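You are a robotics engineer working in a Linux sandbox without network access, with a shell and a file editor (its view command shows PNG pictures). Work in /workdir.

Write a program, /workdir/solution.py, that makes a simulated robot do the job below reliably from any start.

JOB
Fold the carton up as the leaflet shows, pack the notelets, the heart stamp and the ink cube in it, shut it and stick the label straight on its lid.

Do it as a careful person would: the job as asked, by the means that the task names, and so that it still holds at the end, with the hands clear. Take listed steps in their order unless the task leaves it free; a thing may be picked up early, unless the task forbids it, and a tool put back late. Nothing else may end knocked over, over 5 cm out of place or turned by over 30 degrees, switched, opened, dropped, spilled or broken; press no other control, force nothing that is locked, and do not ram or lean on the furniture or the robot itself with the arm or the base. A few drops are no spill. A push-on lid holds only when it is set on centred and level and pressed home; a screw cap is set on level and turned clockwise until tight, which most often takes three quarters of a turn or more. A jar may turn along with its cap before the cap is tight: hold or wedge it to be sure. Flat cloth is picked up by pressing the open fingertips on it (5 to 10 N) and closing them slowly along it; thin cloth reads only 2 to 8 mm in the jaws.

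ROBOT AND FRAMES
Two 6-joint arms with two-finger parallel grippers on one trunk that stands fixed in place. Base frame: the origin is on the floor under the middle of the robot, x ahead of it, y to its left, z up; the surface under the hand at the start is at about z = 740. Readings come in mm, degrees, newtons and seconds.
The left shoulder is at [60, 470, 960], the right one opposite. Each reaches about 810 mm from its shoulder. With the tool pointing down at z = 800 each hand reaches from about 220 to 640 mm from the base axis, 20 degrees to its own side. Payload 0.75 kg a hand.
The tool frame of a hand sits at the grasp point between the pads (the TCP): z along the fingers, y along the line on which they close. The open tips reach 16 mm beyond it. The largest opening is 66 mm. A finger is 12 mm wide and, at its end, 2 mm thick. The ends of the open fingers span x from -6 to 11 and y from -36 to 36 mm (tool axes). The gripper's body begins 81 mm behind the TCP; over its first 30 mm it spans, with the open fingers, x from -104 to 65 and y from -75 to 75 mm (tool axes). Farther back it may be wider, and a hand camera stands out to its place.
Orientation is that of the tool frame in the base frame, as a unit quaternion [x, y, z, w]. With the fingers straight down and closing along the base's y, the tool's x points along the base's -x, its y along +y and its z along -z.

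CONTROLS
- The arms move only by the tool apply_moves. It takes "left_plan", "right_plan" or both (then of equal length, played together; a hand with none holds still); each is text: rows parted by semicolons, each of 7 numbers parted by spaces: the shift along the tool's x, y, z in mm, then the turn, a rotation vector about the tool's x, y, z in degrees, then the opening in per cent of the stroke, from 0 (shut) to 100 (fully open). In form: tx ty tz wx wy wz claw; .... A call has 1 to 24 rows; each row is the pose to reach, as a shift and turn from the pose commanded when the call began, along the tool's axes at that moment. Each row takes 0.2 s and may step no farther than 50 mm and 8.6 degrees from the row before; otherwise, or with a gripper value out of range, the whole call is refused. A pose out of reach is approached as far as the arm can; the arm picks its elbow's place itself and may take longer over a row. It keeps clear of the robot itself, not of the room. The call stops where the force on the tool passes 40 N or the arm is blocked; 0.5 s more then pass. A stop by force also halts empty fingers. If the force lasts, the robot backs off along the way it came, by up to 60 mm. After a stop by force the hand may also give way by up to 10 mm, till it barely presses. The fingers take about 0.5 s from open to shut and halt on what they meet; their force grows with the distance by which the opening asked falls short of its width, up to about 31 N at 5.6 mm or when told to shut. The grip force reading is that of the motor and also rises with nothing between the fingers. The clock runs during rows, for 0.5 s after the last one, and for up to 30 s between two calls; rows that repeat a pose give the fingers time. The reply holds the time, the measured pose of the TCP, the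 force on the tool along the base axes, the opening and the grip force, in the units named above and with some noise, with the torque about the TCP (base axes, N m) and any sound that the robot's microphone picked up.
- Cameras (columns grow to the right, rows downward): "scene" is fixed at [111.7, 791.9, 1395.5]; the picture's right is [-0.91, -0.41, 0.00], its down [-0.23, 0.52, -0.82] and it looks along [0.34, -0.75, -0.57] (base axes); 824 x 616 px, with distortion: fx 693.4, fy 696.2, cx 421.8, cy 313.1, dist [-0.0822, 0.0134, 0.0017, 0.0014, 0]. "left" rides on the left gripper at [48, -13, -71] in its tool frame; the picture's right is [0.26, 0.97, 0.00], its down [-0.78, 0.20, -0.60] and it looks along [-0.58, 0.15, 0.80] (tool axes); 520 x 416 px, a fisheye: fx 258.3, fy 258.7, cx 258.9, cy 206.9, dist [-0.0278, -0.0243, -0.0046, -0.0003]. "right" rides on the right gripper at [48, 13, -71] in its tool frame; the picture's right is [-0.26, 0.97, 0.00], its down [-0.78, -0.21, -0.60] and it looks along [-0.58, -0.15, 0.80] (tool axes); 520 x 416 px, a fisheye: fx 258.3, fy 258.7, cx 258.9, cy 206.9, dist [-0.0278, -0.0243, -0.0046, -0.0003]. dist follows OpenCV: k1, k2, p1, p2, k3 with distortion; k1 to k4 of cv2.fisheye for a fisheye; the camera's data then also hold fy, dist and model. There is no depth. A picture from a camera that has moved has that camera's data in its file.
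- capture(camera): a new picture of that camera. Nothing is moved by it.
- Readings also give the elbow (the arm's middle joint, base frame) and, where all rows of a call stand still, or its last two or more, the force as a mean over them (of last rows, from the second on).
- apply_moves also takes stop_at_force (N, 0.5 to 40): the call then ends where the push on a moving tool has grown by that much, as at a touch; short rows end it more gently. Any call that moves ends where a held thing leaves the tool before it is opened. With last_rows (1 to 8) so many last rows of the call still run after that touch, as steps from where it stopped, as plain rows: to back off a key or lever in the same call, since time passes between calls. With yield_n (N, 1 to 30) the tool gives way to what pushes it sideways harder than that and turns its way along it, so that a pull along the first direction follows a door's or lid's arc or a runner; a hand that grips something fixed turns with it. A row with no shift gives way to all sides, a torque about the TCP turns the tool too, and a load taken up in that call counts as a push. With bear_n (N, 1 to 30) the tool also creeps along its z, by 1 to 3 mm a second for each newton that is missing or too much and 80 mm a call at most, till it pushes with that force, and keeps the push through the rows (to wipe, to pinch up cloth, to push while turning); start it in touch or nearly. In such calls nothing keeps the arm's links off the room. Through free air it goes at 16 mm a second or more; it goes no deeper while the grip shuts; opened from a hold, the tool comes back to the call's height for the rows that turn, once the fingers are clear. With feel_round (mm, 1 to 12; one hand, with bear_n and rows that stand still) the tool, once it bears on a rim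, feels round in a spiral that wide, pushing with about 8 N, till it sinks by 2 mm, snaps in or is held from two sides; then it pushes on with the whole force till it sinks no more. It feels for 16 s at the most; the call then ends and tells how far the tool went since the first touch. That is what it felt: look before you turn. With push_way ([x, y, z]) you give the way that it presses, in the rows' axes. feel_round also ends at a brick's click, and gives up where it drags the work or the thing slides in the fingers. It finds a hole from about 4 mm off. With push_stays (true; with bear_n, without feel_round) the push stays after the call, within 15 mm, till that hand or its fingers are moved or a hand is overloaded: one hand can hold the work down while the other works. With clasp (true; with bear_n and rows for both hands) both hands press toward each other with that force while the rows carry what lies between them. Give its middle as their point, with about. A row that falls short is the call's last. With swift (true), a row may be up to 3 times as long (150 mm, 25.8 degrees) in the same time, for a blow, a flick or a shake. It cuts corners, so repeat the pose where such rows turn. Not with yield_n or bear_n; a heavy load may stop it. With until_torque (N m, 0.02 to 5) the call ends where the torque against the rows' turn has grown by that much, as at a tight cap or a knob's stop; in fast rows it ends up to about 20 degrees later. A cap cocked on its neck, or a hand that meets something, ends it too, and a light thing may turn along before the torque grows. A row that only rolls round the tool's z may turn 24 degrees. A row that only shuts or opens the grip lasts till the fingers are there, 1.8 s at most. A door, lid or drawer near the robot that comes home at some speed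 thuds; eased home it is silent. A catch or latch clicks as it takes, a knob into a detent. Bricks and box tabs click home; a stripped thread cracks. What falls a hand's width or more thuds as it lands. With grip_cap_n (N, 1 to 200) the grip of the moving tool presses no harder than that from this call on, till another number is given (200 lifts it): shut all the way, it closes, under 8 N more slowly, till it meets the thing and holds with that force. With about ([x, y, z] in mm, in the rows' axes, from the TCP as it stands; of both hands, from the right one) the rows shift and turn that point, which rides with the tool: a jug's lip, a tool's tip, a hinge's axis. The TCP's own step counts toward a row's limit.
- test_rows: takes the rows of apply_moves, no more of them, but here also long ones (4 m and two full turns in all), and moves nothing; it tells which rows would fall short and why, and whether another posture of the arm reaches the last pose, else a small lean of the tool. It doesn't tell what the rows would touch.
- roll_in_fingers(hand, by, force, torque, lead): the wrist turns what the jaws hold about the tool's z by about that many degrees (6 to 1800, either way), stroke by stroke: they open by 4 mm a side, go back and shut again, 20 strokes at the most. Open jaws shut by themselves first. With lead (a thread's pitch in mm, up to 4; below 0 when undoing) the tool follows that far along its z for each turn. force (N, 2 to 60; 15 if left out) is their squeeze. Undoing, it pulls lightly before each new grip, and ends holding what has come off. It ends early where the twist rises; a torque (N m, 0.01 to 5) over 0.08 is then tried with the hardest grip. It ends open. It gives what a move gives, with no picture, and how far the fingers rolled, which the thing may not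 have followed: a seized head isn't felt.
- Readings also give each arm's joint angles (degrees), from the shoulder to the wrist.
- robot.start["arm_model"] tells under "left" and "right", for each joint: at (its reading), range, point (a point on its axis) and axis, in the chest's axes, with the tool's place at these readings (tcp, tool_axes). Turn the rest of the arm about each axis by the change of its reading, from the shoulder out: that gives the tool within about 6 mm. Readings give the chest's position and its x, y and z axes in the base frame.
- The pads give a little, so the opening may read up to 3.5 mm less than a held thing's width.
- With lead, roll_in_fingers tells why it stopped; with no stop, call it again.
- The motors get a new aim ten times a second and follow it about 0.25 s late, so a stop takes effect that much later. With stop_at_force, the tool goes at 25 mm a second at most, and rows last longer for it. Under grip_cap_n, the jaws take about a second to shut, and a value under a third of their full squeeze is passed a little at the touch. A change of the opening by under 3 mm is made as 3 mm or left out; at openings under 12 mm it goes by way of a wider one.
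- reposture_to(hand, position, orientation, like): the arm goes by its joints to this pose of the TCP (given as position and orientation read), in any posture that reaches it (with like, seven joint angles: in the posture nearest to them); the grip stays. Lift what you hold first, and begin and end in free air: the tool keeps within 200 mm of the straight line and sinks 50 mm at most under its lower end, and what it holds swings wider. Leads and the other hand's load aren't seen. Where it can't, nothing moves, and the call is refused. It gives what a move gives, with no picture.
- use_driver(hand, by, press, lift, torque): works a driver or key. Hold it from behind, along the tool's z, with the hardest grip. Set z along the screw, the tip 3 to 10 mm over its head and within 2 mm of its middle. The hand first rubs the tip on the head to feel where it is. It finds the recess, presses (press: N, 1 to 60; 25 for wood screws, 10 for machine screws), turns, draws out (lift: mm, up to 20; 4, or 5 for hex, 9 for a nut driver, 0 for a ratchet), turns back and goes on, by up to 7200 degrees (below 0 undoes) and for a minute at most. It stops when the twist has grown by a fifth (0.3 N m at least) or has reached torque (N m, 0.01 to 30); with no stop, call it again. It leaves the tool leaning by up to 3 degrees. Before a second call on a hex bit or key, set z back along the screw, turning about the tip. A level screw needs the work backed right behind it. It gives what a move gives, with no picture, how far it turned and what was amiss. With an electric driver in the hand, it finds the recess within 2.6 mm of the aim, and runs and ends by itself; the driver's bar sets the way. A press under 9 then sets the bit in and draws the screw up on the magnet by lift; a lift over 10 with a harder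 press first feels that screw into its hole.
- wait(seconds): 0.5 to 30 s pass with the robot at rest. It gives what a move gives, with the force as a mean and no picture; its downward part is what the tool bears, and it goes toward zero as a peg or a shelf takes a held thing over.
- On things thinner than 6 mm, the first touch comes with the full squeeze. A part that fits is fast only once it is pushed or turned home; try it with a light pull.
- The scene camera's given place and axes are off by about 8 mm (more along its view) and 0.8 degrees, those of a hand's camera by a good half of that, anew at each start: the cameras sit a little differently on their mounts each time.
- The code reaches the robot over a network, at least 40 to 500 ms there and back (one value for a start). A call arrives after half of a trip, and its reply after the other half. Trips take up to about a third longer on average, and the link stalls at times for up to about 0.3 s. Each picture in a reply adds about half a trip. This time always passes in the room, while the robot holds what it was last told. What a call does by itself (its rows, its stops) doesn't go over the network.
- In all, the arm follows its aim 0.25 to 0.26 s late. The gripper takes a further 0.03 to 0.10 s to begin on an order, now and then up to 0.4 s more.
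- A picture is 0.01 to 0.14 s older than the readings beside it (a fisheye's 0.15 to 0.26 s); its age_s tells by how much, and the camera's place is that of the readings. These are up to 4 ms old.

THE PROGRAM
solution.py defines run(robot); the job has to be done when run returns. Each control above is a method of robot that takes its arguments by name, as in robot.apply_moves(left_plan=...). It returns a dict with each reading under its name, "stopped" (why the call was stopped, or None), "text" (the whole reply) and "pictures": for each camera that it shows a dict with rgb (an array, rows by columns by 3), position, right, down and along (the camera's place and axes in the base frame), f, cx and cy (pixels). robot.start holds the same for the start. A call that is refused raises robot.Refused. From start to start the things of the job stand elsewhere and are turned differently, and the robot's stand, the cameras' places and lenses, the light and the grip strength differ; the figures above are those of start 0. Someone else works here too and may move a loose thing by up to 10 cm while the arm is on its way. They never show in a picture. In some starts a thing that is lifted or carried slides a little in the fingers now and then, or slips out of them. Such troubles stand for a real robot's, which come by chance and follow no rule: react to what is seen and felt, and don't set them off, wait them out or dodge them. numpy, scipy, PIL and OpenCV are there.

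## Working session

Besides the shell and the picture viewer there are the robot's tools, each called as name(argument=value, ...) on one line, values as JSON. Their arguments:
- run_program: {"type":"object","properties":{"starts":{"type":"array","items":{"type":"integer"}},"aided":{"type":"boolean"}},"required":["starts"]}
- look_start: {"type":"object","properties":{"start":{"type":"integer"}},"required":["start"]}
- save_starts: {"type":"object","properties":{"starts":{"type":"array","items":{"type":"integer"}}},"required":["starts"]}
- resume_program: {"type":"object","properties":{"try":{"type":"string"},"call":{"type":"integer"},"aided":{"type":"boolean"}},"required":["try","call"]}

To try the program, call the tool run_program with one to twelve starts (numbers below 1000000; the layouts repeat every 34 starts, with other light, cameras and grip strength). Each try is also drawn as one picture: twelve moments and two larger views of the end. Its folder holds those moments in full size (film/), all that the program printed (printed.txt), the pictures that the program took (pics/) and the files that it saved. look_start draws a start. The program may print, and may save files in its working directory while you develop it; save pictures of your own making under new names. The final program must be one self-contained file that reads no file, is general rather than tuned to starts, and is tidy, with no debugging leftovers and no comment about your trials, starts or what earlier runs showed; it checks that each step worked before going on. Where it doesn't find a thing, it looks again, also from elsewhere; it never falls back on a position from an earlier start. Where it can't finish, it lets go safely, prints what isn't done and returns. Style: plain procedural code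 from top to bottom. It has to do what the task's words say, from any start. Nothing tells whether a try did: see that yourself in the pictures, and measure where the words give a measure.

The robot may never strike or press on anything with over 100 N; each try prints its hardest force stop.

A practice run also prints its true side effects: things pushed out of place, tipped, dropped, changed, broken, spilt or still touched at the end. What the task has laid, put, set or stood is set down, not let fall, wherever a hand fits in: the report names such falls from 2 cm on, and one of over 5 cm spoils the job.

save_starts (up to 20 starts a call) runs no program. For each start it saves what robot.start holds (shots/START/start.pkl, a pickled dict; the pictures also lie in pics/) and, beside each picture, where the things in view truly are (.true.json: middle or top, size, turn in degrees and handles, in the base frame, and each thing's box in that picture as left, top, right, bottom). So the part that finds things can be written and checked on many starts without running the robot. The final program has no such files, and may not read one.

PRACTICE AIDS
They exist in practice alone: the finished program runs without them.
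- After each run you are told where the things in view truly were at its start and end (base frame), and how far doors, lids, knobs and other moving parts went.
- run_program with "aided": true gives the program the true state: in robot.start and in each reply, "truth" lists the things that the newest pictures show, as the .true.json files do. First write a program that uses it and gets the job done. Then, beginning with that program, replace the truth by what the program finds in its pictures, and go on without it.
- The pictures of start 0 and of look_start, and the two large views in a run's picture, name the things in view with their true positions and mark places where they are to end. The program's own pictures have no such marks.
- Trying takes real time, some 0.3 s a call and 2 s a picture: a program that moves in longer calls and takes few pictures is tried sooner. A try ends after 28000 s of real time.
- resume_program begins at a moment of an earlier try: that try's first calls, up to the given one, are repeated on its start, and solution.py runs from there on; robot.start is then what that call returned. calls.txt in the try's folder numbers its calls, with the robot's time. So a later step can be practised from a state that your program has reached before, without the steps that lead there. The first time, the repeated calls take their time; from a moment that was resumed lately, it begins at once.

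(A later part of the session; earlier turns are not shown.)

```bash
cd /workdir/dev; wc -l *.py; cat lib.py
```

```text
   31 base.py
   16 cal1.py
   34 cal2.py
   23 cal3.py
   39 cam.py
  103 dbg.py
   17 e1.py
   33 e10.py
   15 e11.py
    7 e12.py
   28 e2.py
   20 e3.py
   24 e4.py
   27 e5.py
   25 e6.py
   39 e7.py
   25 e8.py
   19 e9.py
   20 fing.py
   60 geo.py
   15 geo1.py
   10 geo2.py
   26 kin.py
  381 lib.py
   48 mock.py
   15 mont.py
   12 ov.py
   17 plat.py
  190 prim.py
   15 top.py
   53 trk.py
   45 view.py
 1432 total
import numpy as np
import cv2
from scipy.optimize import least_squares
from scipy.spatial.transform import Rotation as Rot

HANDS = ('left', 'right')
SIDE = {'left': -1, 'right': 1}          # the sign of u on each hand's side of the carton
OTHER = {'left': 'right', 'right': 'left'}
JOINTS = [0, 1, 3, 4, 5, 6]
TABLE = 740.0
CARD = 1.5
DOWN = np.diag([-1.0, 1.0, -1.0])
TIP = np.array([2.7, 0.0, 16.5])         # middle of the shut fingertips, tool axes
STICK = np.array([0.10, 0.68, 0.50, 0.15, 0.22, 0.22])   # degrees that a joint trails its command
SAG = np.array([0.0, 0.32, 0.0, 0.0, 0.05, 0.0])
STIFF = np.array([43.0, 265.0, 227.0, 78.0, 37.0, 10.4])  # N m per radian
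S = {}


class Failed(Exception):
    pass


# ---------------------------------------------------------------- geometry

def unit(v):
    v = np.asarray(v, float)
    return v / np.linalg.norm(v)


def rot(axis, deg):
    if isinstance(axis, str):
        axis = np.eye(3)['xyz'.index(axis)]
    return cv2.Rodrigues(unit(axis) * np.radians(deg))[0]


def from_vec(deg):
    return cv2.Rodrigues(np.radians(np.asarray(deg, float)))[0]


def to_vec(R):
    return Rot.from_matrix(R).as_rotvec(degrees=True)


def axes(z, y):
    """Tool axes with the fingers along z that close as nearly along y as they can."""
    z = unit(z)
    x = unit(np.cross(y, z))
    return np.column_stack([x, np.cross(z, x), z])


# ---------------------------------------------------------------- the arms

def forward(h, q, jacobian=False):
    m = S['model'][h]
    R, t, points, ways = np.eye(3), np.zeros(3), [], []
    for point, axis, turn in zip(m['point'], m['axis'], np.radians(q - m['at'])):
        points.append(R @ point + t)
        ways.append(R @ axis)
        r = cv2.Rodrigues(axis * turn)[0]
        t = t + R @ (point - r @ point)
        R = R @ r
    p = R @ m['tcp'] + t
    if jacobian:
        return p, R @ m['axes'], np.vstack([np.cross(ways, p - np.array(points)).T, 100 * np.array(ways).T])
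    return p, R @ m['axes']


def inverse(h, p, R, q):
    """Joint angles near q for a pose, and by how much they miss it."""
    q = np.array(q, float)
    for _ in range(40):
        p0, R0, J = forward(h, q, True)
        miss = np.r_[p - p0, 100 * np.radians(to_vec(R @ R0.T))]
        if np.linalg.norm(miss) < 0.01:
            break
        step = np.linalg.solve(J.T @ J + np.eye(6), J.T @ miss)
        q += np.degrees(step) * 0.4 / max(0.4, abs(step).max())
    return q, np.linalg.norm(miss)


def next_joints(h, p, R, q):
    """Like inverse, for the next row of a path: near a straight wrist the forearm rolls little and the hand leans a bit instead."""
    start, q = q, np.array(q, float)
    for _ in range(25):
        p0, R0, J = forward(h, q, True)
        J[:3] += np.cross(J[3:].T / 100, R0 @ TIP).T
        drag = 40 * max(0, 1 - abs(q[4] - S['offset'][h][4]) / 20)
        J = np.vstack([J, np.eye(6)[3] * drag])
        miss = np.r_[p - p0 + (R - R0) @ TIP, 100 * np.radians(to_vec(R @ R0.T)), drag * np.radians(start[3] - q[3])]
        step = np.linalg.solve(J.T @ J + np.eye(6), J.T @ miss)
        q += np.degrees(step) * 0.4 / max(0.4, abs(step).max())
        if abs(step).max() < 1e-5:
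            break
    return q, max(np.linalg.norm(miss[:3]), np.linalg.norm(miss[3:6]) / 14)


def margin(h, q):
    limits = S['model'][h]['range']
    return min((q - limits[:, 0]).min(), (limits[:, 1] - q).min())


def read_pose(h):
    r = S['reply']
    return np.array(r[h + '_position'], float), Rot.from_quat(r[h + '_orientation']).as_matrix()


def read_joints(h):
    return inverse(h, *read_pose(h), np.array(S['reply'][h + '_joint angles'])[JOINTS])[0]


def now(h):
    """Where the tool truly is."""
    return forward(h, read_joints(h) + S['offset'][h])


def begin(robot):
    S.update(robot=robot, reply=robot.start, model={}, offset={}, mount={}, command={}, joints={}, lead={}, trim={}, grip={})
    S['given mount'] = {}
    chest = np.array(robot.start['chest position'])
    for h in HANDS:
        m = robot.start['arm_model'][h]
        S['model'][h] = dict(at=np.array(m['at'])[JOINTS], range=np.array(m['range'])[JOINTS],
                             point=np.array(m['point'])[JOINTS] + chest, axis=[unit(m['axis'][j]) for j in JOINTS],
                             tcp=m['tcp'] + chest, axes=Rot.from_matrix(np.transpose(m['tool_axes'])).as_matrix())
        p, R = read_pose(h)
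        c, Rc = given_pose(robot.start['pictures'][h])
        S['mount'][h] = S['given mount'][h] = (R.T @ (c - p), R.T @ Rc)
        S['offset'][h] = np.zeros(6)
        S['command'][h] = (p, R)
        S['joints'][h] = read_joints(h)
        S['lead'][h] = np.zeros(6)
        S['trim'][h] = np.zeros(6)
        S['grip'][h] = 100.0


def aim(h):
    """The true pose that the hand was last sent to."""
    return forward(h, S['joints'][h] + S['offset'][h])


def send(rows, **options):
    """Play rows of commanded poses (p, R, grip), for one hand or both; False if the robot stopped on the way."""
    fine = {h: [S['command'][h] + (S['grip'][h],)] for h in rows}
    for row in zip(*rows.values()):
        count = max(len(between(fine[h][-1], pose, 49, 8.4, np.zeros(3))) for h, pose in zip(rows, row))
        for h, pose in zip(rows, row):
            fine[h] += between(fine[h][-1], pose, 49, 8.4, np.zeros(3), count)
    for i in range(1, max(map(len, fine.values())), 24):
        plans = {}
        for h in rows:
            p0, R0, _ = fine[h][i - 1]
            plans[h + '_plan'] = '; '.join(' '.join('%.3f' % v for v in np.r_[R0.T @ (p - p0), to_vec(R0.T @ R), g])
                                           for p, R, g in fine[h][i:i + 24])
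        S['reply'] = reply = S['robot'].apply_moves(**plans, **options)
        halted = reply['stopped'] or any('out of reach' in key for key in reply)
        for h in rows:
            p, R, S['grip'][h] = fine[h][i:i + 24][-1]
            S['command'][h] = read_pose(h) if halted else (p, R)
            if halted:
                print('HALT', h, reply['stopped'], [(k, v) for k, v in reply.items() if 'reach' in k])
                S['joints'][h], S['lead'][h] = read_joints(h), np.zeros(6)
        if halted:
            return False
    return True


def strain(h, q, force, point=TIP):
    """How far the joints' commands must lie ahead for a point of the tool to push with this force."""
    _, R, J = forward(h, q + S['offset'][h], True)
    return np.degrees(J.T @ np.r_[force, np.cross(R @ point, force) / 100] / 1000 / STIFF)


def press(h, force, point=TIP, shares=(1,)):
    """Stay where the hand is and push with this force."""
    q = S['joints'][h] = read_joints(h)
    S['lead'][h] = np.zeros(6)
    send({h: [forward(h, q - SAG + strain(h, q, share * np.array(force, float), point)) + (S['grip'][h],) for share in shares]})


def follow(paths, rest=1, push={}, **options):
    """Take the hands through true poses (p, R, grip), one to a row, leading each joint by its friction."""
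    rows, ends = {}, {}
    count = max(map(len, paths.values())) + rest
    for h, path in paths.items():
        q, lead, rows[h] = S['joints'][h], S['lead'][h], []
        for p, R, g in path:
            new, miss = next_joints(h, p, R, q + S['offset'][h])
            new -= S['offset'][h]
            if miss > 1 or margin(h, new) < 1.2:
                raise Failed('the %s hand does not reach %s %s' % (h, np.round(p), np.round(new)))
            lead = np.clip(lead + 4 * (new - q), -STICK, STICK)
            q = new
            rows[h].append(forward(h, q + lead - SAG + S['trim'][h] + (strain(h, q, *push[h]) if h in push else 0)) + (g,))
        rows[h] += rows[h][-1:] * (count - len(path))
        ends[h] = q, lead
    for h in ends:
        S['joints'][h], S['lead'][h] = ends[h]
    return send(rows, **options)


def between(a, b, step=25.0, turn=6.0, point=TIP, least=1):
    """Poses from a (left out) to b, with the given point of the tool on a straight line."""
    start, end = a[0] + a[1] @ point, b[0] + b[1] @ point
    w = to_vec(a[1].T @ b[1])
    n = int(max(least, np.ceil(np.linalg.norm(end - start) / step), np.ceil(np.linalg.norm(w) / turn)))
    path = []
    for t in np.arange(1, n + 1) / n:
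        R = a[1] @ from_vec(w * t)
        path.append((start + t * (end - start) - R @ point, R, b[2]))
    return path


def route(h, poses, step=25.0, turn=6.0):
    """Rows through the poses (p, R) or (p, R, grip), from where the hand was last sent."""
    path, last = [], aim(h) + (S['grip'][h],)
    for pose in poses:
        pose = (np.asarray(pose[0], float), pose[1], pose[2] if len(pose) > 2 else last[2])
        path += between(last, pose, step, turn)
        last = pose
    return path


def go(h, *poses, step=25.0, turn=6.0, **options):
    return follow({h: route(h, poses, step, turn)}, **options)


def settle(h, within=0.8, tries=4):
    """In free air, nudge the joints until the fingertips are where they were sent."""
    for _ in range(tries):
        (p, R), (p0, R0) = aim(h), now(h)
        if np.linalg.norm(p + R @ TIP - p0 - R0 @ TIP) < within:
            break
        miss = S['joints'][h] - read_joints(h)
        lead = S['lead'][h].copy()
        for j in np.flatnonzero(abs(miss) > 0.04):
            if lead[j] * np.sign(miss[j]) < 0.9 * STICK[j]:
                lead[j] = np.sign(miss[j]) * STICK[j]
                S['trim'][h][j] *= 0.5
            else:
                S['trim'][h][j] += 0.8 * miss[j]
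        S['lead'][h] = lead
        send({h: [forward(h, S['joints'][h] + lead - SAG + S['trim'][h]) + (S['grip'][h],)] * 2})


# ---------------------------------------------------------------- cameras

def given_pose(pic):
    return np.array(pic['position'], float), Rot.from_matrix(np.transpose([pic['right'], pic['down'], pic['along']])).as_matrix()


def project(pic, pose, points):
    X = (points - pose[0]) @ pose[1]
    k = pic['dist']
    if pic['model'] == 'fisheye':
        r = np.hypot(X[..., 0], X[..., 1]) + 1e-9
        t = np.minimum(np.arctan2(r, X[..., 2]), 1.35)
        s = t * (1 + t ** 2 * (k[0] + t ** 2 * (k[1] + t ** 2 * (k[2] + t ** 2 * k[3])))) / r
        x, y = X[..., 0] * s, X[..., 1] * s
    else:
        a, b = X[..., 0] / X[..., 2], X[..., 1] / X[..., 2]
        r2 = np.minimum(a * a + b * b, 2)
        s = 1 + r2 * (k[0] + r2 * (k[1] + r2 * k[4]))
        x = a * s + 2 * k[2] * a * b + k[3] * (r2 + 2 * a * a)
        y = b * s + k[2] * (r2 + 2 * b * b) + 2 * k[3] * a * b
    return np.stack([pic['f'] * x + pic['cx'], pic['fy'] * y + pic['cy']], -1)


def sample(image, pixels):
    pixels = pixels.astype('float32')
    return cv2.remap(image, pixels[..., 0], pixels[..., 1], cv2.INTER_LINEAR, borderValue=0)


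def camera_pose(h, q, offset=None, mount=None):
    p, R = forward(h, q + (S['offset'][h] if offset is None else offset))
    c, Rc = mount or S['mount'][h]
    return p + R @ c, R @ Rc


def look(h):
    """A picture from a hand at rest, with how pink and how light each pixel is."""
    pic = dict(S['robot'].capture(camera=h)['pictures'][h], hand=h)
    c, Rc = given_pose(pic)
    c0, R0 = S['given mount'][h]
    R = Rc @ R0.T
    pic['q'] = inverse(h, c - R @ c0, R, S['joints'][h])[0]
    pic['pose'] = camera_pose(h, pic['q'])
    return shade(pic)


def shade(pic):
    f = pic['rgb'].astype('float32')
    pic['pink'] = cv2.GaussianBlur((f[..., 2] + 0.35 * f[..., 0] - 1.35 * f[..., 1]) / (f.sum(2) + 30), (0, 0), 0.7)
    pic['light'] = cv2.GaussianBlur(f.mean(2), (0, 0), 0.7)
    return pic


# ---------------------------------------------------------------- the flat blank

HALF_OUTLINE = [(0, -86), (6, -88), (10.5, -92), (12, -95.5), (73.4, -95.5), (74, -93.5), (92, -93.5), (114.5, -79), (114.5, -53),
                (111, -49), (110, -46.5), (125.7, -46.5), (126, -44), (131, -43.3), (179, -41), (179, 41), (131, 43.3), (126, 44),
                (125.7, 46.5), (110, 46.5), (111, 49), (114.5, 53), (114.5, 79), (92, 93.5), (74, 93.5), (70, 96), (69, 98), (76, 99),
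                (90, 107), (100, 118), (107, 130), (109.5, 140), (109.5, 164), (67.5, 180), (67.5, 185), (63, 185.5), (63, 208),
                (60, 219), (53, 226), (43, 229), (0, 229)]
OUTLINE = np.array(HALF_OUTLINE + [(-u, v) for u, v in HALF_OUTLINE[-2:0:-1]], float)


def rim_points(corners, step=4.0):
    points, ways = [], []
    for a, b in zip(corners, np.roll(corners, -1, 0)):
        length = np.linalg.norm(b - a)
        if length >= 7:
            n = int(length // step)
            points += [a + t * (b - a) for t in (np.arange(n) + 0.5) / n]
            ways += [(b - a) / length] * n
    return np.array(points), np.array(ways)


def frame(place):
    """Origin and axes of the carton (u to the right, v to the lid, z up) from x, y and yaw."""
    return np.array([place[0], place[1], TABLE]), rot('z', place[2])


def find_edges(pic, pose, points, outward, reach):
    """Where the pink ends near each point: found or not, the pixel, and the edge's normal in the picture."""
    a = project(pic, pose, points)
    along = project(pic, pose, points + np.cross([0, 0, 1], outward)) - a
    n = np.stack([along[:, 1], -along[:, 0]], 1) / (np.linalg.norm(along, axis=1)[:, None] + 1e-9)
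    n *= np.sign(((project(pic, pose, points + outward) - a) * n).sum(1))[:, None]
    s = np.arange(-reach - 3, reach + 3.1, 0.5)
    pixels = a[:, None] + s[None, :, None] * n[:, None]
    fall = cv2.filter2D(sample(pic['pink'], pixels), -1, np.r_[np.ones(5), 0, -np.ones(5)][None] / 5)
    fall[cv2.erode(sample(pic['light'], pixels), np.ones((1, 17))) < 75] = 0
    i, j = np.arange(len(a)), fall[:, 6:-6].argmax(1) + 6
    found = (fall[i, j] > 0.035) & (j > 6) & (j < len(s) - 7)
    fine = np.clip((fall[i, j - 1] - fall[i, j + 1]) / (2 * (fall[i, j - 1] - 2 * fall[i, j] + fall[i, j + 1]) - 1e-9), -1, 1)
    return found, a + (s[j] + 0.5 * fine)[:, None] * n, n


def track_blank(pic, place):
    """Fit the camera's pose to the flat blank's rim; keep the edges found with the picture."""
    origin, M = frame(place)
    flat, ways = rim_points(OUTLINE)
    local = np.c_[flat, np.full(len(flat), 1.2)]
    points, outward = local @ M.T + origin, np.c_[ways[:, 1], -ways[:, 0], 0 * ways[:, 0]] @ M.T
    c, R = pic['pose']
    for reach in (30, 25, 14, 8, 4, 3):
        found, pixels, normals = find_edges(pic, (c, R), points, outward, reach)
        if found.sum() < 60:
            return False

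        def misses(x):
            seen = project(pic, (c + x[:3], from_vec(x[3:] / 2) @ R), points[found])
            return np.r_[((seen - pixels[found]) * normals[found]).sum(1), x * reach * 0.01]
        fit = least_squares(misses, np.zeros(6), loss='cauchy', f_scale=max(0.5, reach / 5))
        c, R = c + fit.x[:3], from_vec(fit.x[3:] / 2) @ R
    pic['rim'] = (local[found], pixels[found], normals[found])
    pic['tracked'] = (c, R)
    return np.median(abs(fit.fun[:-6])) < 0.6


def calibrate(pics, place, sure=0.0):
    """Fit the joints' offsets, the cameras' mounts and the blank's place to all pictures of its rim."""
    def unpack(x, k):
        c, R = S['given mount'][HANDS[k]]
        x = x[3 + 12 * k:15 + 12 * k]
        return x[:6], (c + x[6:9], from_vec(x[9:]) @ R)

    def misses(x):
        origin, M = frame(place + x[:3])
        out = [x[:3] * sure, x[3:] * np.tile([0.5] * 6 + [0.25] * 3 + [2.0] * 3, 2)]
        for pic in pics:
            local, pixels, normals = pic['rim']
            pose = camera_pose(pic['hand'], pic['q'], *unpack(x, HANDS.index(pic['hand'])))
            out.append(0.5 * ((project(pic, pose, local @ M.T + origin) - pixels) * normals).sum(1))
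        return np.concatenate(out)
    fit = least_squares(misses, np.zeros(27), loss='soft_l1')
    for k, h in enumerate(HANDS):
        S['offset'][h], S['mount'][h] = unpack(fit.x, k)
    print('calibration', fit.x.round(1), np.median(abs(fit.fun[27:])) * 2 if pics else 0)
    return place + fit.x[:3]
```

```bash
cd /workdir/dev; cat geo.py dbg.py prim.py; cat e12.py; cat b
```

```text
# ---------------------------------------------------------------- the carton's panels

def mirrored(half):
    return half + [(-u, v) for u, v in half[::-1] if u]


# name: (parent, a point of its crease, the way from the crease to its free end, outline), all on the flat blank
PANELS = {
    'base': (None, (0, 0), (1, 0), mirrored([(75.7, -46), (75.7, 46)])),
    'front': ('base', (0, -46), (0, -1), mirrored([(0, -86), (6, -88), (10.5, -92), (12, -95.5), (73.4, -95.5), (73.4, -46)])),
    'back': ('base', (0, 46), (0, 1), mirrored([(73.4, 46), (73.4, 96)])),
    'lid': ('back', (0, 96), (0, 1), mirrored([(67.5, 96), (67.5, 185.5)])),
    'tuck': ('lid', (0, 185.5), (0, 1), mirrored([(63, 185.5), (63, 208), (60, 219), (53, 226), (43, 229)])),
}
for hand, s in SIDE.items():
    for part, parent, u, corners in [
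            ('front ear', 'front', 73.4, [(73.4, -93.5), (92, -93.5), (114.5, -79), (114.5, -53), (111, -49), (73.4, -49)]),
            ('back ear', 'back', 73.4, [(73.4, 49), (111, 49), (114.5, 53), (114.5, 79), (92, 93.5), (73.4, 93.5)]),
            ('outer', 'base', 75.7, [(75.7, -46.5), (125.7, -46.5), (125.7, 46.5), (75.7, 46.5)]),
            ('top', hand + ' outer', 125.7, [(125.7, -44), (130.6, -43.3), (130.6, 43.3), (125.7, 44)]),
            ('inner', hand + ' top', 130.6, [(130.6, -43.3), (179, -41), (179, 41), (130.6, 43.3)]),
            ('wing', 'lid', 67.5, [(67.5, 98), (76, 99), (90, 107), (100, 118), (107, 130), (109.5, 140), (109.5, 164), (67.5, 180)])]:
        PANELS[hand + ' ' + part] = (parent, (s * u, 0), (s, 0), [(s * a, b) for a, b in corners[::s]])


def fold(angles):
    """For each panel, the turn and shift that take it from the flat blank to its place in the carton's frame."""
    poses = {None: (np.eye(3), np.zeros(3))}
    for name, (parent, point, way, _) in PANELS.items():
        R, t = poses[parent]
        r = rot([way[1], -way[0], 0], angles.get(name, 0.0))
        c = np.array([point[0], point[1], CARD / 2])
        poses[name] = (R @ r, t + R @ (c - r @ c))
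    return poses


def spread(corners, step=5.0):
    corners = np.array(corners, 'float32')
    low, high = corners.min(0), corners.max(0)
    grid = np.stack(np.meshgrid(*[np.linspace(a, b, int((b - a) / step) + 2) for a, b in zip(low, high)]), -1).reshape(-1, 2)
    inside = [cv2.pointPolygonTest(corners, tuple(p), True) > -0.3 for p in grid.tolist()]
    return np.c_[grid[inside], np.full(sum(inside), CARD / 2)]


SKIN = {name: spread(panel[3]) for name, panel in PANELS.items()}


def hand_balls(h, width):
    """Balls (x, y, z, radius) in the tool's axes that fill the hand."""
    balls = []
    for side in (-1, 1):
        for s in (2, 7, 13, 20, 28, 37, 47, 58, 70, 84):
            r, wide = 1.2 + 0.15 * s, s if s < 80 else 45
            for x in np.linspace(-2.5 - 0.22 * wide + r, 8 + 0.3 * wide - r, 3):
                balls.append((x, side * (width / 2 + r), 16.5 - s, r))
        balls += [(x, side * y, -97, 16) for x in (-14, 14) for y in (12, 36, 60)]
    balls += [(0, 0, z, 32) for z in (-112, -140, -170, -200)]
    balls += [(54, 14 * SIDE[h], -78, 11), (-50, 0, -127, 18), (-82, 0, -122, 28)]
    return np.array(balls)

# ---------------------------------------------------------------- development aids
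import pickle, os, copy
np.set_printoptions(precision=1, suppress=True, linewidth=220)
MOCK = False;TOLD={}
SHORT = {'front wall':'F','back wall':'B','lid':'lid','tuck flap':'tuck'}
for _n,_s in (('left','L'),('right','R')):
    for _k,_v in {'front ear':'fe','back ear':'be','outer wall':'out','wall top':'top','inner wall':'in','lid wing':'wing'}.items(): SHORT[f'{_n} {_k}']=_s+_v
def true_place(truth):
    T={t['name']:t for t in truth}
    K={'carton':(0,0),'carton front wall':(0,-46),'carton back wall':(0,46),'carton left outer wall':(-75.7,0),'carton right outer wall':(75.7,0)}
    if all(abs(t['now'])<1 for t in truth if 'now' in t):
        K.update({'carton lid':(0,96),'carton tuck flap':(0,185.5)})
        for s,n in((1,'right'),(-1,'left')):
            for k,(u,v) in {'back ear':(73.4,71.4),'front ear':(73.4,-71.4),'inner wall':(130.6,0),'wall top':(125.7,0),'lid wing':(67.5,140)}.items(): K[f'carton {n} {k}']=(s*u,v)
    N=[n for n in T if n in K]
    if 'carton' not in T: return None
    if len(N)<3: return np.r_[T['carton']['centre'][:2],T['carton']['yaw']]
    A=np.array([K[n] for n in N],float);B=np.array([T[n].get('pivot',T[n]['centre'])[:2] for n in N])
    a=(A-A.mean(0))@[1,1j];b=(B-B.mean(0))@[1,1j];yaw=np.angle((b*a.conj()).sum())
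    yaw=np.radians(T['carton']['yaw']+np.clip((np.degrees(yaw)-T['carton']['yaw']+180)%360-180,-.5,.5))
    c=B.mean(0)@[1,1j]-np.exp(1j*yaw)*(A.mean(0)@[1,1j])
    return np.array([c.real,c.imag,np.degrees(yaw)])
class Spy:
    def __init__(s,robot): s.r=robot;s.start=robot.start;s.Refused=robot.Refused;s.n=0;s.truth=robot.start.get('truth');s.log=[]
    def __getattr__(s,name):
        f=getattr(s.r,name)
        def g(**kw):
            r=f(**kw);s.n+=1;s.truth=r.get('truth')
            s.log.append((s.n,name,kw,{k:v for k,v in r.items() if k not in('pictures','text')}))
            for k in r:
                if 'sound' in k or 'heard' in k or 'micro' in k: print('   SOUND',s.n,k,r[k])
            return r
        return g
def tell(tag=''):
    t=S['robot'].truth or []
    s=' '.join('%s=%.0f'%(SHORT[x['name'][7:]],x['now']) for x in sorted(t,key=lambda x:x['name']) if 'now' in x and x['name'][7:] in SHORT and abs(x['now']-TOLD.get(x['name'],0))>=2 and [TOLD.update({x['name']:x['now']})])
    c=[x for x in t if x['name']=='carton']
    c='%s %.0f t%s'%(np.array(c[0]['centre']).astype(int),c[0]['yaw'],c[0]['tilt']) if c else ''
    o,M=frame(S['place']) if 'place' in S else (np.zeros(3),np.eye(3));hs=''
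    for h in HANDS:
        p,R=now(h);pa,Ra=aim(h);tip=M.T@(p+R@TIP-o)
        if abs(read_joints(h)-S['joints'][h]).max()>4: hs+=' JOINTS %s %s'%(read_joints(h).round(),S['joints'][h].round())
        if tip[2]<100: hs+=' %s%s e%s w%.0f'%(h[0].upper(),tip,M.T@(p+R@TIP-pa-Ra@TIP),S['reply'][h+'_width'])
    print('[%d] %s | %s | %s |%s'%(S['robot'].n,tag,s,c,hs))
def snap(cam='scene'):
    return S['robot'].capture(camera=cam)['pictures'][cam]
def mark(name):
    st={k:v for k,v in S.items() if k not in('robot','reply')};st['n']=S['robot'].n
    st['reply']={k:v for k,v in S['reply'].items() if k!='pictures'}
    pickle.dump(st,open(f'mark_{name}.pkl','wb'));print('MARK',name,'call',S['robot'].n)
def restore(robot,run,name):
    st=pickle.load(open(f'/workdir/runs/{run}/mark_{name}.pkl','rb'))
    S.update(st);S['robot']=Spy(robot);S['robot'].n=st['n']
def at(u,v,z,R,g=None,point=TIP):
    """tool pose with its point at (u,v,z) of the carton frame; R in carton axes"""
    o,M=frame(S['place']);R=M@R
    return (o+M@np.array([u,v,z],float)-R@point,R)+(() if g is None else (g,))
def lean(du,dv,y=(-1,0,0)):
    """fingers pointing down, the hand leaning by du degrees toward +u and dv toward +v"""
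    return axes([-np.tan(np.radians(du)),-np.tan(np.radians(dv)),-1],y)
def local(h,point=TIP):
    o,M=frame(S['place']);p,R=now(h);return M.T@(p+R@point-o)
def vec(u,v,z): return frame(S['place'])[1]@np.array([u,v,z],float)
def retrue():
    p=true_place(S['robot'].truth)
    if p is not None: S['place']=p+S.get('bias',0)
def ang(name):
    for x in S['robot'].truth:
        if 'now' in x and SHORT.get(x['name'][7:])==name: return x['now']
    return np.nan
def quickcal(robot):
    begin(Spy(robot))
    S['place']=place=true_place(robot.start['truth'])
    pics=[]
    for h in HANDS:
        s=SIDE[h]
        if h=='left': go(OTHER[h],([300,s*330,1000],DOWN),step=45)
        for u,v,z,az,tilt,yaw in [(10,-10,110,0,10,0),(40,0,60,30,25,55),(30,0,60,-20,30,-50),(20,-10,60,60,35,10)]:
            l=np.array([-s*np.cos(np.radians(az)),np.sin(np.radians(az)),0])
            R=rot(np.cross([0,0,-1],l),tilt)@rot('z',90+s*yaw)@DOWN
            try: go(h,at(s*u,v,z,R),step=40,turn=8,rest=3)
            except Failed as e: print(e);continue
            pic=look(h)
            if MOCK: continue
            if track_blank(pic,place): pics.append(pic)
            else: print('lost')
        go(h,at(s*150,0,150,rot('z',90)@DOWN) if h=='right' else ([300,-s*300,1000],DOWN),step=40,turn=8)
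    S['bias']=calibrate(pics,place,5)-place;retrue()
    mark('cal')
def clear(h,pose,tag,skip=()):
    if not MOCK: return
    if 'check' not in globals(): exec(open('/workdir/dev/view.py').read(),globals())
    S['last']={k:S['joints'][k] for k in HANDS}
    o=OTHER[h];check(tag,{h:(pose[0],pose[1],pose[2] if len(pose)>2 else S['grip'][h]),o:aim(o)+(S['grip'][o],)},S['angles'],skip=list(skip)+['base'])
    print('      q',S['last'][h].round())
LONG={v:k.replace(' wall top',' top').replace(' lid wing',' wing').replace(' wall','').replace(' flap','') for k,v in SHORT.items()}
def trueangles(**guess):
    S['angles'].update({LONG[k]:v for k,v in guess.items()})
    if not MOCK:
        for x in S['robot'].truth:
            if 'now' in x and x['name'][7:] in SHORT: S['angles'][LONG[SHORT[x['name'][7:]]]]=x['now']
        retrue()

def tilt(du, dv, az):
    """Tool axes in the carton's frame: the hand leans du degrees toward +u and dv toward +v; its camera is on the side az."""
    z = unit([-np.tan(np.radians(du)), -np.tan(np.radians(dv)), -1])
    return axes(z, np.cross(z, [np.cos(np.radians(az)), np.sin(np.radians(az)), 0]))
def own(h): return 0 if h=='right' else 180
def pad(R,way,width=66):
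    """the tip of the pad of the finger that lies on this side"""
    return TIP+[0,np.sign(R[:,1]@way)*width/2,0]
def wait(t): S['reply']=S['robot'].wait(seconds=t)
def posture(h,p,R):
    """The joint angles of the usual posture for a pose."""
    d=p-200*R[:,2]-S['model'][h]['point'][1]
    seed=np.array([abs(np.degrees(np.arctan2(d[1],d[0]))),30,80,0,60,0.])
    seed[5]=to_vec(forward(h,seed)[1].T@R)[2]*np.sign(S['model'][h]['axis'][5]@S['model'][h]['axes'][:,2])
    q,miss=inverse(h,p,R,seed)
    if q[4]<0: q+=[0,0,0,180,-2*q[4],180]
    q[3:]=(q[3:]+180)%360-180
    return q-S['offset'][h],miss
def swing(h,pose):
    """Rows that take the hand through free air to a pose by its joints."""
    q0=S['joints'][h];q1,miss=posture(h,*pose[:2]);g=pose[2] if len(pose)>2 else S['grip'][h]
    if miss>1: raise Failed('the %s hand does not reach %s'%(h,np.round(pose[0])))
    n=int(max(abs(q1-q0).max()/7.5,np.linalg.norm(pose[0]-aim(h)[0])/40))+1
    return [forward(h,q0+(q1-q0)*t+S['offset'][h])+(g,) for t in np.arange(1,n+1)/n]
def travel(**poses): follow({h:swing(h,p) for h,p in poses.items()},rest=0)
def back(pose,d,up=0): return (pose[0]-d*pose[1][:,2]+[0,0,up],)+tuple(pose[1:])
def park(h): return at(SIDE[h]*190,0,150,tilt(SIDE[h]*10,0,own(h)),100)
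def hold(h,u,v,R,g=0,F=22,high=110):
    travel(**{h:at(u,v,high,R,g)});go(h,at(u,v,12,R),step=30,rest=0);go(h,at(u,v,4,R),step=4,rest=0)
    press(h,[0,0,-F],shares=(.25,.5,.75,1))
def unhold(h,high=110):
    press(h,[0,0,2]);p,R=now(h);follow({h:[(p+[0,0,z],R,S['grip'][h]) for z in (5,12,30,60,90,high)]},rest=0)
def pinch(h,edge,n,D,gam,names,az,gap=5,F=18,turn=7,stay=3):
    n=np.r_[unit(n),0];ax=np.cross([0,0,1],n)      # turning about ax leans the hand inward
    R=axes([0,0,-1],n);R=rot(ax,-1.6)@(R if R[:,0]@rot('z',az)[:,0]>0 else axes([0,0,-1],-n))
    OUT=pad(R,-n);e=np.r_[edge,0]-gap*n
    travel(**{h:at(e[0],e[1],90,R,100,OUT)});go(h,at(e[0],e[1],7,R,100,OUT),step=30,rest=0)
    go(h,at(e[0],e[1],0,R,100,OUT),step=3.6,push={h:([0,0,-F/2],TIP)},rest=0)
    def st(tag):
        w=S['reply'][h+'_width'];retrue()
        print(tag,'out',local(h,pad(R,-n,w)),'in',local(h,pad(R,n,w)),'w %.1f gf %.1f'%(w,S['reply'][h+'_grip_force']),[round(ang(k),1) for k in names])
    press(h,[0,0,-F],pad(R,n,24),(.75,1))
    send({h:[S['command'][h]+(42/.66,)]*5},grip_cap_n=11);st('closed')
    w=S['reply'][h+'_width'] if not MOCK else 55
    IN=pad(R,n,w+1);S['joints'][h]=read_joints(h);p=local(h,IN)
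    if not MOCK: R=frame(S['place'])[1].T@now(h)[1]
    else: p=np.r_[edge,1]+n*w
    N=int(np.ceil(gam/turn));path=[at(*p,rot(ax,gam*(i+1)/N)@R,42/.66,pad(R,n,w+1-3*((i+1)/N)**2)) for i in range(N)]
    follow({h:path},push={h:([0,0,-F],IN)},rest=0);st('roll')
    wait(stay)
    Re=rot(ax,gam)@R;w=S['reply'][h+'_width']
    go(h,at(*(p+[0,0,4]),Re,min(100,(w+3)/.66),IN),at(*(p+[0,0,8]),Re,100,IN),at(*(p+[0,0,50]),Re,100,IN),at(*(p+[0,0,90]),R,100,IN),turn=7,rest=0,grip_cap_n=200)
    retrue();tell('pinched')
def clamped(name,angles,point,lam,flip,width=0):
    """Pose with the outer pad's tip on the panel's outer face at a point of the flat blank."""
    R,t=fold(angles)[name]
    Rt=R@axes(-rot('z',lam)@np.r_[PANELS[name][2],0],[0,0,flip])
    return at(*(R@np.r_[point,0]+t),Rt,width/.66,TIP-[0,flip*max(width,CARD)/2,0])
def drive(h,name,keys,marks,point,flip,width=0,turn=6,**kw):
    """marks: rows of the hinges' angles and, last, the hand's slant in the panel's plane"""
    marks=np.array(marks,float);path=[]
    for a,b in zip(marks,marks[1:]):
        n=int(np.linalg.norm(b-a)/turn)+1
        for t in np.arange(1,n+1)/n:
            m=a+t*(b-a);S['angles'].update(zip(keys,m));path.append(clamped(name,S['angles'],point,m[-1],flip,width))
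        if MOCK: clear(h,path[-1],'%s %s'%(name,b),[name])
    follow({h:path},**kw)

def drag(h,goal,u=0,v=0,F=10,du=12):
    s=SIDE[h];R=tilt(s*du,0,own(h))
    travel(**{h:at(u,v,90,R,100)});go(h,at(u,v,9,R),step=30,rest=0);go(h,at(u,v,1.5,R),step=4,rest=0)
    press(h,[0,0,-F],shares=(.5,1))
    a=np.array(S['place']);goal=np.array(goal,float);p0,R0=now(h);o0,M0=frame(a)
    n=int(max(np.linalg.norm((goal-a)[:2])/10,abs(goal-a)[2]/3))+2;path=[]
    for t in np.arange(1,n+1)/n:
        o,M=frame(a+t*(goal-a));path.append((o+M@M0.T@(p0-o0),M@M0.T@R0,100))
    way=np.r_[unit((goal-a)[:2]+1e-9),0]
    follow({h:path},push={h:(.3*F*way+[0,0,-F],TIP)})
    unhold(h,90)
    if MOCK: S['place']=goal;globals()['retrue']=lambda:0
    retrue();tell('dragged')
def choose(name,angles,G,lam,az):
    return 1 if (frame(S['place'])[1].T@clamped(name,angles,G,lam,1)[1])[:,0]@rot('z',az)[:,0]>0 else -1
def wall(h,w):
    s=SIDE[h];name={1:'back',-1:'front'}[w];ear='%s %s ear'%(h,name);k={1:'B',-1:'F'}[w];ke=h[0].upper()+name[0]+'e'
    for i in range(3):
        pinch(h,(s*114.5,w*66),(-s,0),53,33 if w<0 else 30,[k,ke],-90)
        if MOCK or not ang(ke)<8: break
    snap(h)
    trueangles(**{ke:21})
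    G=(s*(99 if w>0 else 93),w*71);L=s*w;lam=L*(20 if w>0 else 10)
    A=S['angles'];A[ear]=55;flip=choose(ear,A,G,lam,-90)
    B=clamped(ear,A,G,lam,flip,40);R=frame(S['place'])[1].T@B[1];P=TIP-[0,flip*20,0]
    travel(**{h:at(s*125,w*72,90,R,40/.66,P)})
    hold(OTHER[h],-s*58,-w*22,tilt(-s*50,0,own(OTHER[h])))
    go(h,at(s*122,w*72,4.5,R,None,P),step=25,rest=0)
    go(h,at(s*106,w*72,4,R,None,P),B,step=6,rest=0)
    follow({h:[clamped(ear,A,G,lam,flip,x) for x in (32,24,16,8,0)]},grip_cap_n=14,rest=3);tell('shut')
    M=[(0,55,lam),(50,45,L*42),(85,15,L*60),(104,0,L*60)] if w>0 else [(0,55,lam),(60,42,L*35),(90,10,L*62),(124,-5,L*62)]
    drive(h,ear,[name,ear],M[:3],G,flip,rest=0);drive(h,ear,[name,ear],M[2:],G,flip,rest=0,grip_cap_n=200);snap(h);snap()
    wait(6);tell('held')
    drive(h,ear,[name,ear],[M[-1],(62,0,L*56) if w>0 else (82,0,L*75)],G,flip)
    p,R=aim(h);go(h,(p,R,40),rest=2,grip_cap_n=200);go(h,back((p,R),90),rest=0)
    unhold(OTHER[h]);trueangles(**{k:62,ke:8});tell('free')
def ear(h,w):
    s=SIDE[h];name={1:'back',-1:'front'}[w];ear='%s %s ear'%(h,name);ke=h[0].upper()+name[0]+'e'
    A=S['angles'];rest=A[name];G=(s*(101 if w>0 else 97),w*69);lam=s*w*(58 if w>0 else 85);a=63 if w>0 else 80;e=A.get(ear,0)
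    A[name]=a;flip=choose(ear,A,G,lam,own(h) if w>0 else 180-own(h))
    p,R,_=clamped(ear,A,G,lam,flip);p=p+vec(0,w*6,0)
    travel(**{h:back((p,R,55),70)});go(h,(p,R),step=15,rest=0)
    go(h,clamped(ear,A,G,lam,flip),step=3,rest=4,grip_cap_n=14);tell('shut')
    drive(h,ear,[name,ear],[(a,e,lam),(a,120,lam)],G,flip,rest=0,turn=8);snap(h)
    wait(5);tell('held')
    drive(h,ear,[name,ear],[(a,120,lam),(a,82,lam)],G,flip,turn=8)
    p,R=aim(h);go(h,(p,R,30),rest=2,grip_cap_n=200);go(h,back((p,R),80),rest=0)
    A[name]=rest;trueangles(**{ke:70});tell('free')
def side_up(h):
    s=SIDE[h];c=h[0].upper();keys=[h+' outer',h+' top',h+' inner'];A=S['angles']
    for i in range(3):
        pinch(h,(s*181,6),(-s,0),53,28,[c+'top',c+'in'],-90)
        if MOCK or not ang(c+'in')+ang(c+'top')<8: break
    trueangles();G=(s*160,0);A.update(zip(keys,(0,27,27)));flip=choose(keys[2],A,G,0,-90)
    B=clamped(keys[2],A,G,0,flip,40);R=frame(S['place'])[1].T@B[1];P=TIP-[0,flip*20,0]
    travel(**{h:at(s*185,0,90,R,40/.66,P)})
    hold(OTHER[h],-s*15,0,tilt(-s*36,0,own(h)))
    go(h,at(s*185,0,4,R,None,P),step=25,rest=0)
    go(h,at(s*170,0,3.5,R,None,P),B,step=6,rest=0)
    follow({h:[clamped(keys[2],A,G,0,flip,x) for x in (32,24,16,8,0)]},grip_cap_n=14,rest=3);tell('shut')
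    drive(h,keys[2],keys,[(0,27,27,0),(60,15,15,0),(93,1,1,0)],G,flip,rest=0);snap(h);snap()
    wait(5);tell('held')
    drive(h,keys[2],keys,[(93,1,1,0),(62,5,5,0)],G,flip)
    p,R=aim(h);go(h,(p,R,30),rest=2,grip_cap_n=200);go(h,back((p,R),45),rest=0)
    trueangles(**{c+'out':53,c+'top':8,c+'in':8});tell('free')
def peg(h,outer,inner,beta,w,ell=28,off=0):
    """leading tip on the inner wall's outer face"""
    s=SIDE[h];A=S['angles'];A.update({h+' outer':outer,h+' top':inner/2,h+' inner':inner/2})
    R,t=fold(A)[h+' inner'];Rt=tilt(s*beta,0,-90)
    return at(*(R@[s*(130.6+ell),0,-off]+t),Rt,w/.66,pad(Rt,[-s,0,0],w+np.interp(outer+inner,[150,190],[4,0])))
def roll(h):
    s=SIDE[h];c=h[0].upper();A=S['angles'];o=A[h+' outer'];i=A[h+' top']+A[h+' inner']
    a=peg(h,o,i,32,38,off=12)
    go(h,back(a,45),a,step=15,rest=0)
    M=np.array([(o,i,32,38,28),(88,40,25,38,27),(90,90,22,35,26),(90,120,18,31,28),(90,150,10,20,32),(90,172,2,10,33)],float)
    for a,b in zip(M,M[1:]):
        path=[peg(h,*(a+t*(b-a))) for t in np.arange(1,7)/6]
        if MOCK: clear(h,path[-1],'peg',[])
        follow({h:path},rest=0);tell('peg %s'%b);snap(h)
    R=tilt(0,0,-90)
    go(h,at(s*73.3,0,17,R,0),rest=4);tell('shut');snap(h);snap()
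def ear_top(h,name,a,d=35):
    A=dict(S['angles']);A[name]=a;R,t=fold(A)['%s %s ear'%(h,name)]
    return R@[SIDE[h]*(73.4+d),(1 if name=='back' else -1)*(93.5-(d-18.6)*.647),.75]+t
def brace(h,F=6):
    s=SIDE[h];A=S['angles'];R=tilt(s*18,0,own(h));f,b=A['front'],A['back'];path=[]
    for a in np.linspace(min(f,b),93,10):
        pf,pb=ear_top(h,'front',max(a,f)),ear_top(h,'back',max(a,b));w=min(66,pb[1]-pf[1]-2)
        c=(pf+pb)/2
        if a<f: c=pb-[0,w/2+1,0]
        if a<b: c=pf+[0,w/2+1,0]
        path.append(at(*(c+[0,0,1.5]),R,w/.66))
    travel(**{h:back(path[0],0,60)});go(h,back(path[0],0,8),step=20,rest=1);settle(h);tell('over');snap(h)
    follow({h:[back(path[0],0,4),path[0]]},push={h:([0,0,-F/2],TIP)});tell('on')
    for i in (1,4,7):
        follow({h:path[i:i+3]},push={h:([0,0,-F],TIP)},rest=0);tell('pull')
    A['front']=A['back']=92
    snap(h)
    if MOCK: clear(h,path[-1],'brace')

def hold_ear(h,w,F=10):
    s=SIDE[h];name={1:'back',-1:'front'}[w];ear='%s %s ear'%(h,name)
    A=S['angles'];G=(s*(101 if w>0 else 97),w*69);lam=s*w*(60 if w>0 else 80);a=A[name];e=A[ear]
    flip=choose(ear,A,G,lam,-90)
    p,R,_=clamped(ear,A,G,lam,flip)
    travel(**{h:back((p,R,40),70)});go(h,(p,R),step=15,rest=0)
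    go(h,(p,R,0),rest=3,grip_cap_n=200);tell('shut')
    drive(h,ear,[name,ear],[(a,e,lam),(92,e,s*w*72)],G,flip,rest=0)
    press(h,[0,0,-F]);tell('upright')
def roll(h):
    s=SIDE[h];c=h[0].upper();A=S['angles'];o=A[h+' outer'];i=A[h+' top']+A[h+' inner']
    a=peg(h,o,i,32,38,off=12)
    go(h,back(a,45),a,step=15,rest=0)
    M=np.array([(o,i,32,38,28),(88,40,25,38,28),(90,90,22,39,30),(90,120,18,36,33),(90,145,12,26,36),(90,165,6,14,36)],float)
    for a,b in zip(M,M[1:]):
        path=[peg(h,*(a+t*(b-a))) for t in np.arange(1,7)/6]
        if MOCK: clear(h,path[-1],'peg',[])
        follow({h:path},rest=0);tell('peg %s'%b)
    snap(h)
    R=tilt(0,0,-90)
    go(h,at(s*73,0,17,R,0),rest=4);tell('shut');snap(h);snap()
def run(robot):
    if MOCK: quickcal(robot);S['place']=np.array([355,3,-90.]);globals()['retrue']=lambda:0;S['angles']={};trueangles(F=72,B=52,Lfe=69,Lbe=69,Rfe=69,Rbe=69)
    else: restore(robot,'023_start11','ears')
    side_up('right');unhold('left');snap('left');trueangles(Rout=53);mark('up')
    hold_ear('left',1);mark('held')
    roll('right');mark('roll')
    wait(5);tell('5 s')
cd /workdir/dev; cat lib.py geo.py dbg.py prim.py $1 > ../solution.py; python3 mock.py ${2:-11} 2>&1 | tail -${3:-1} | cut -c1-200
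```

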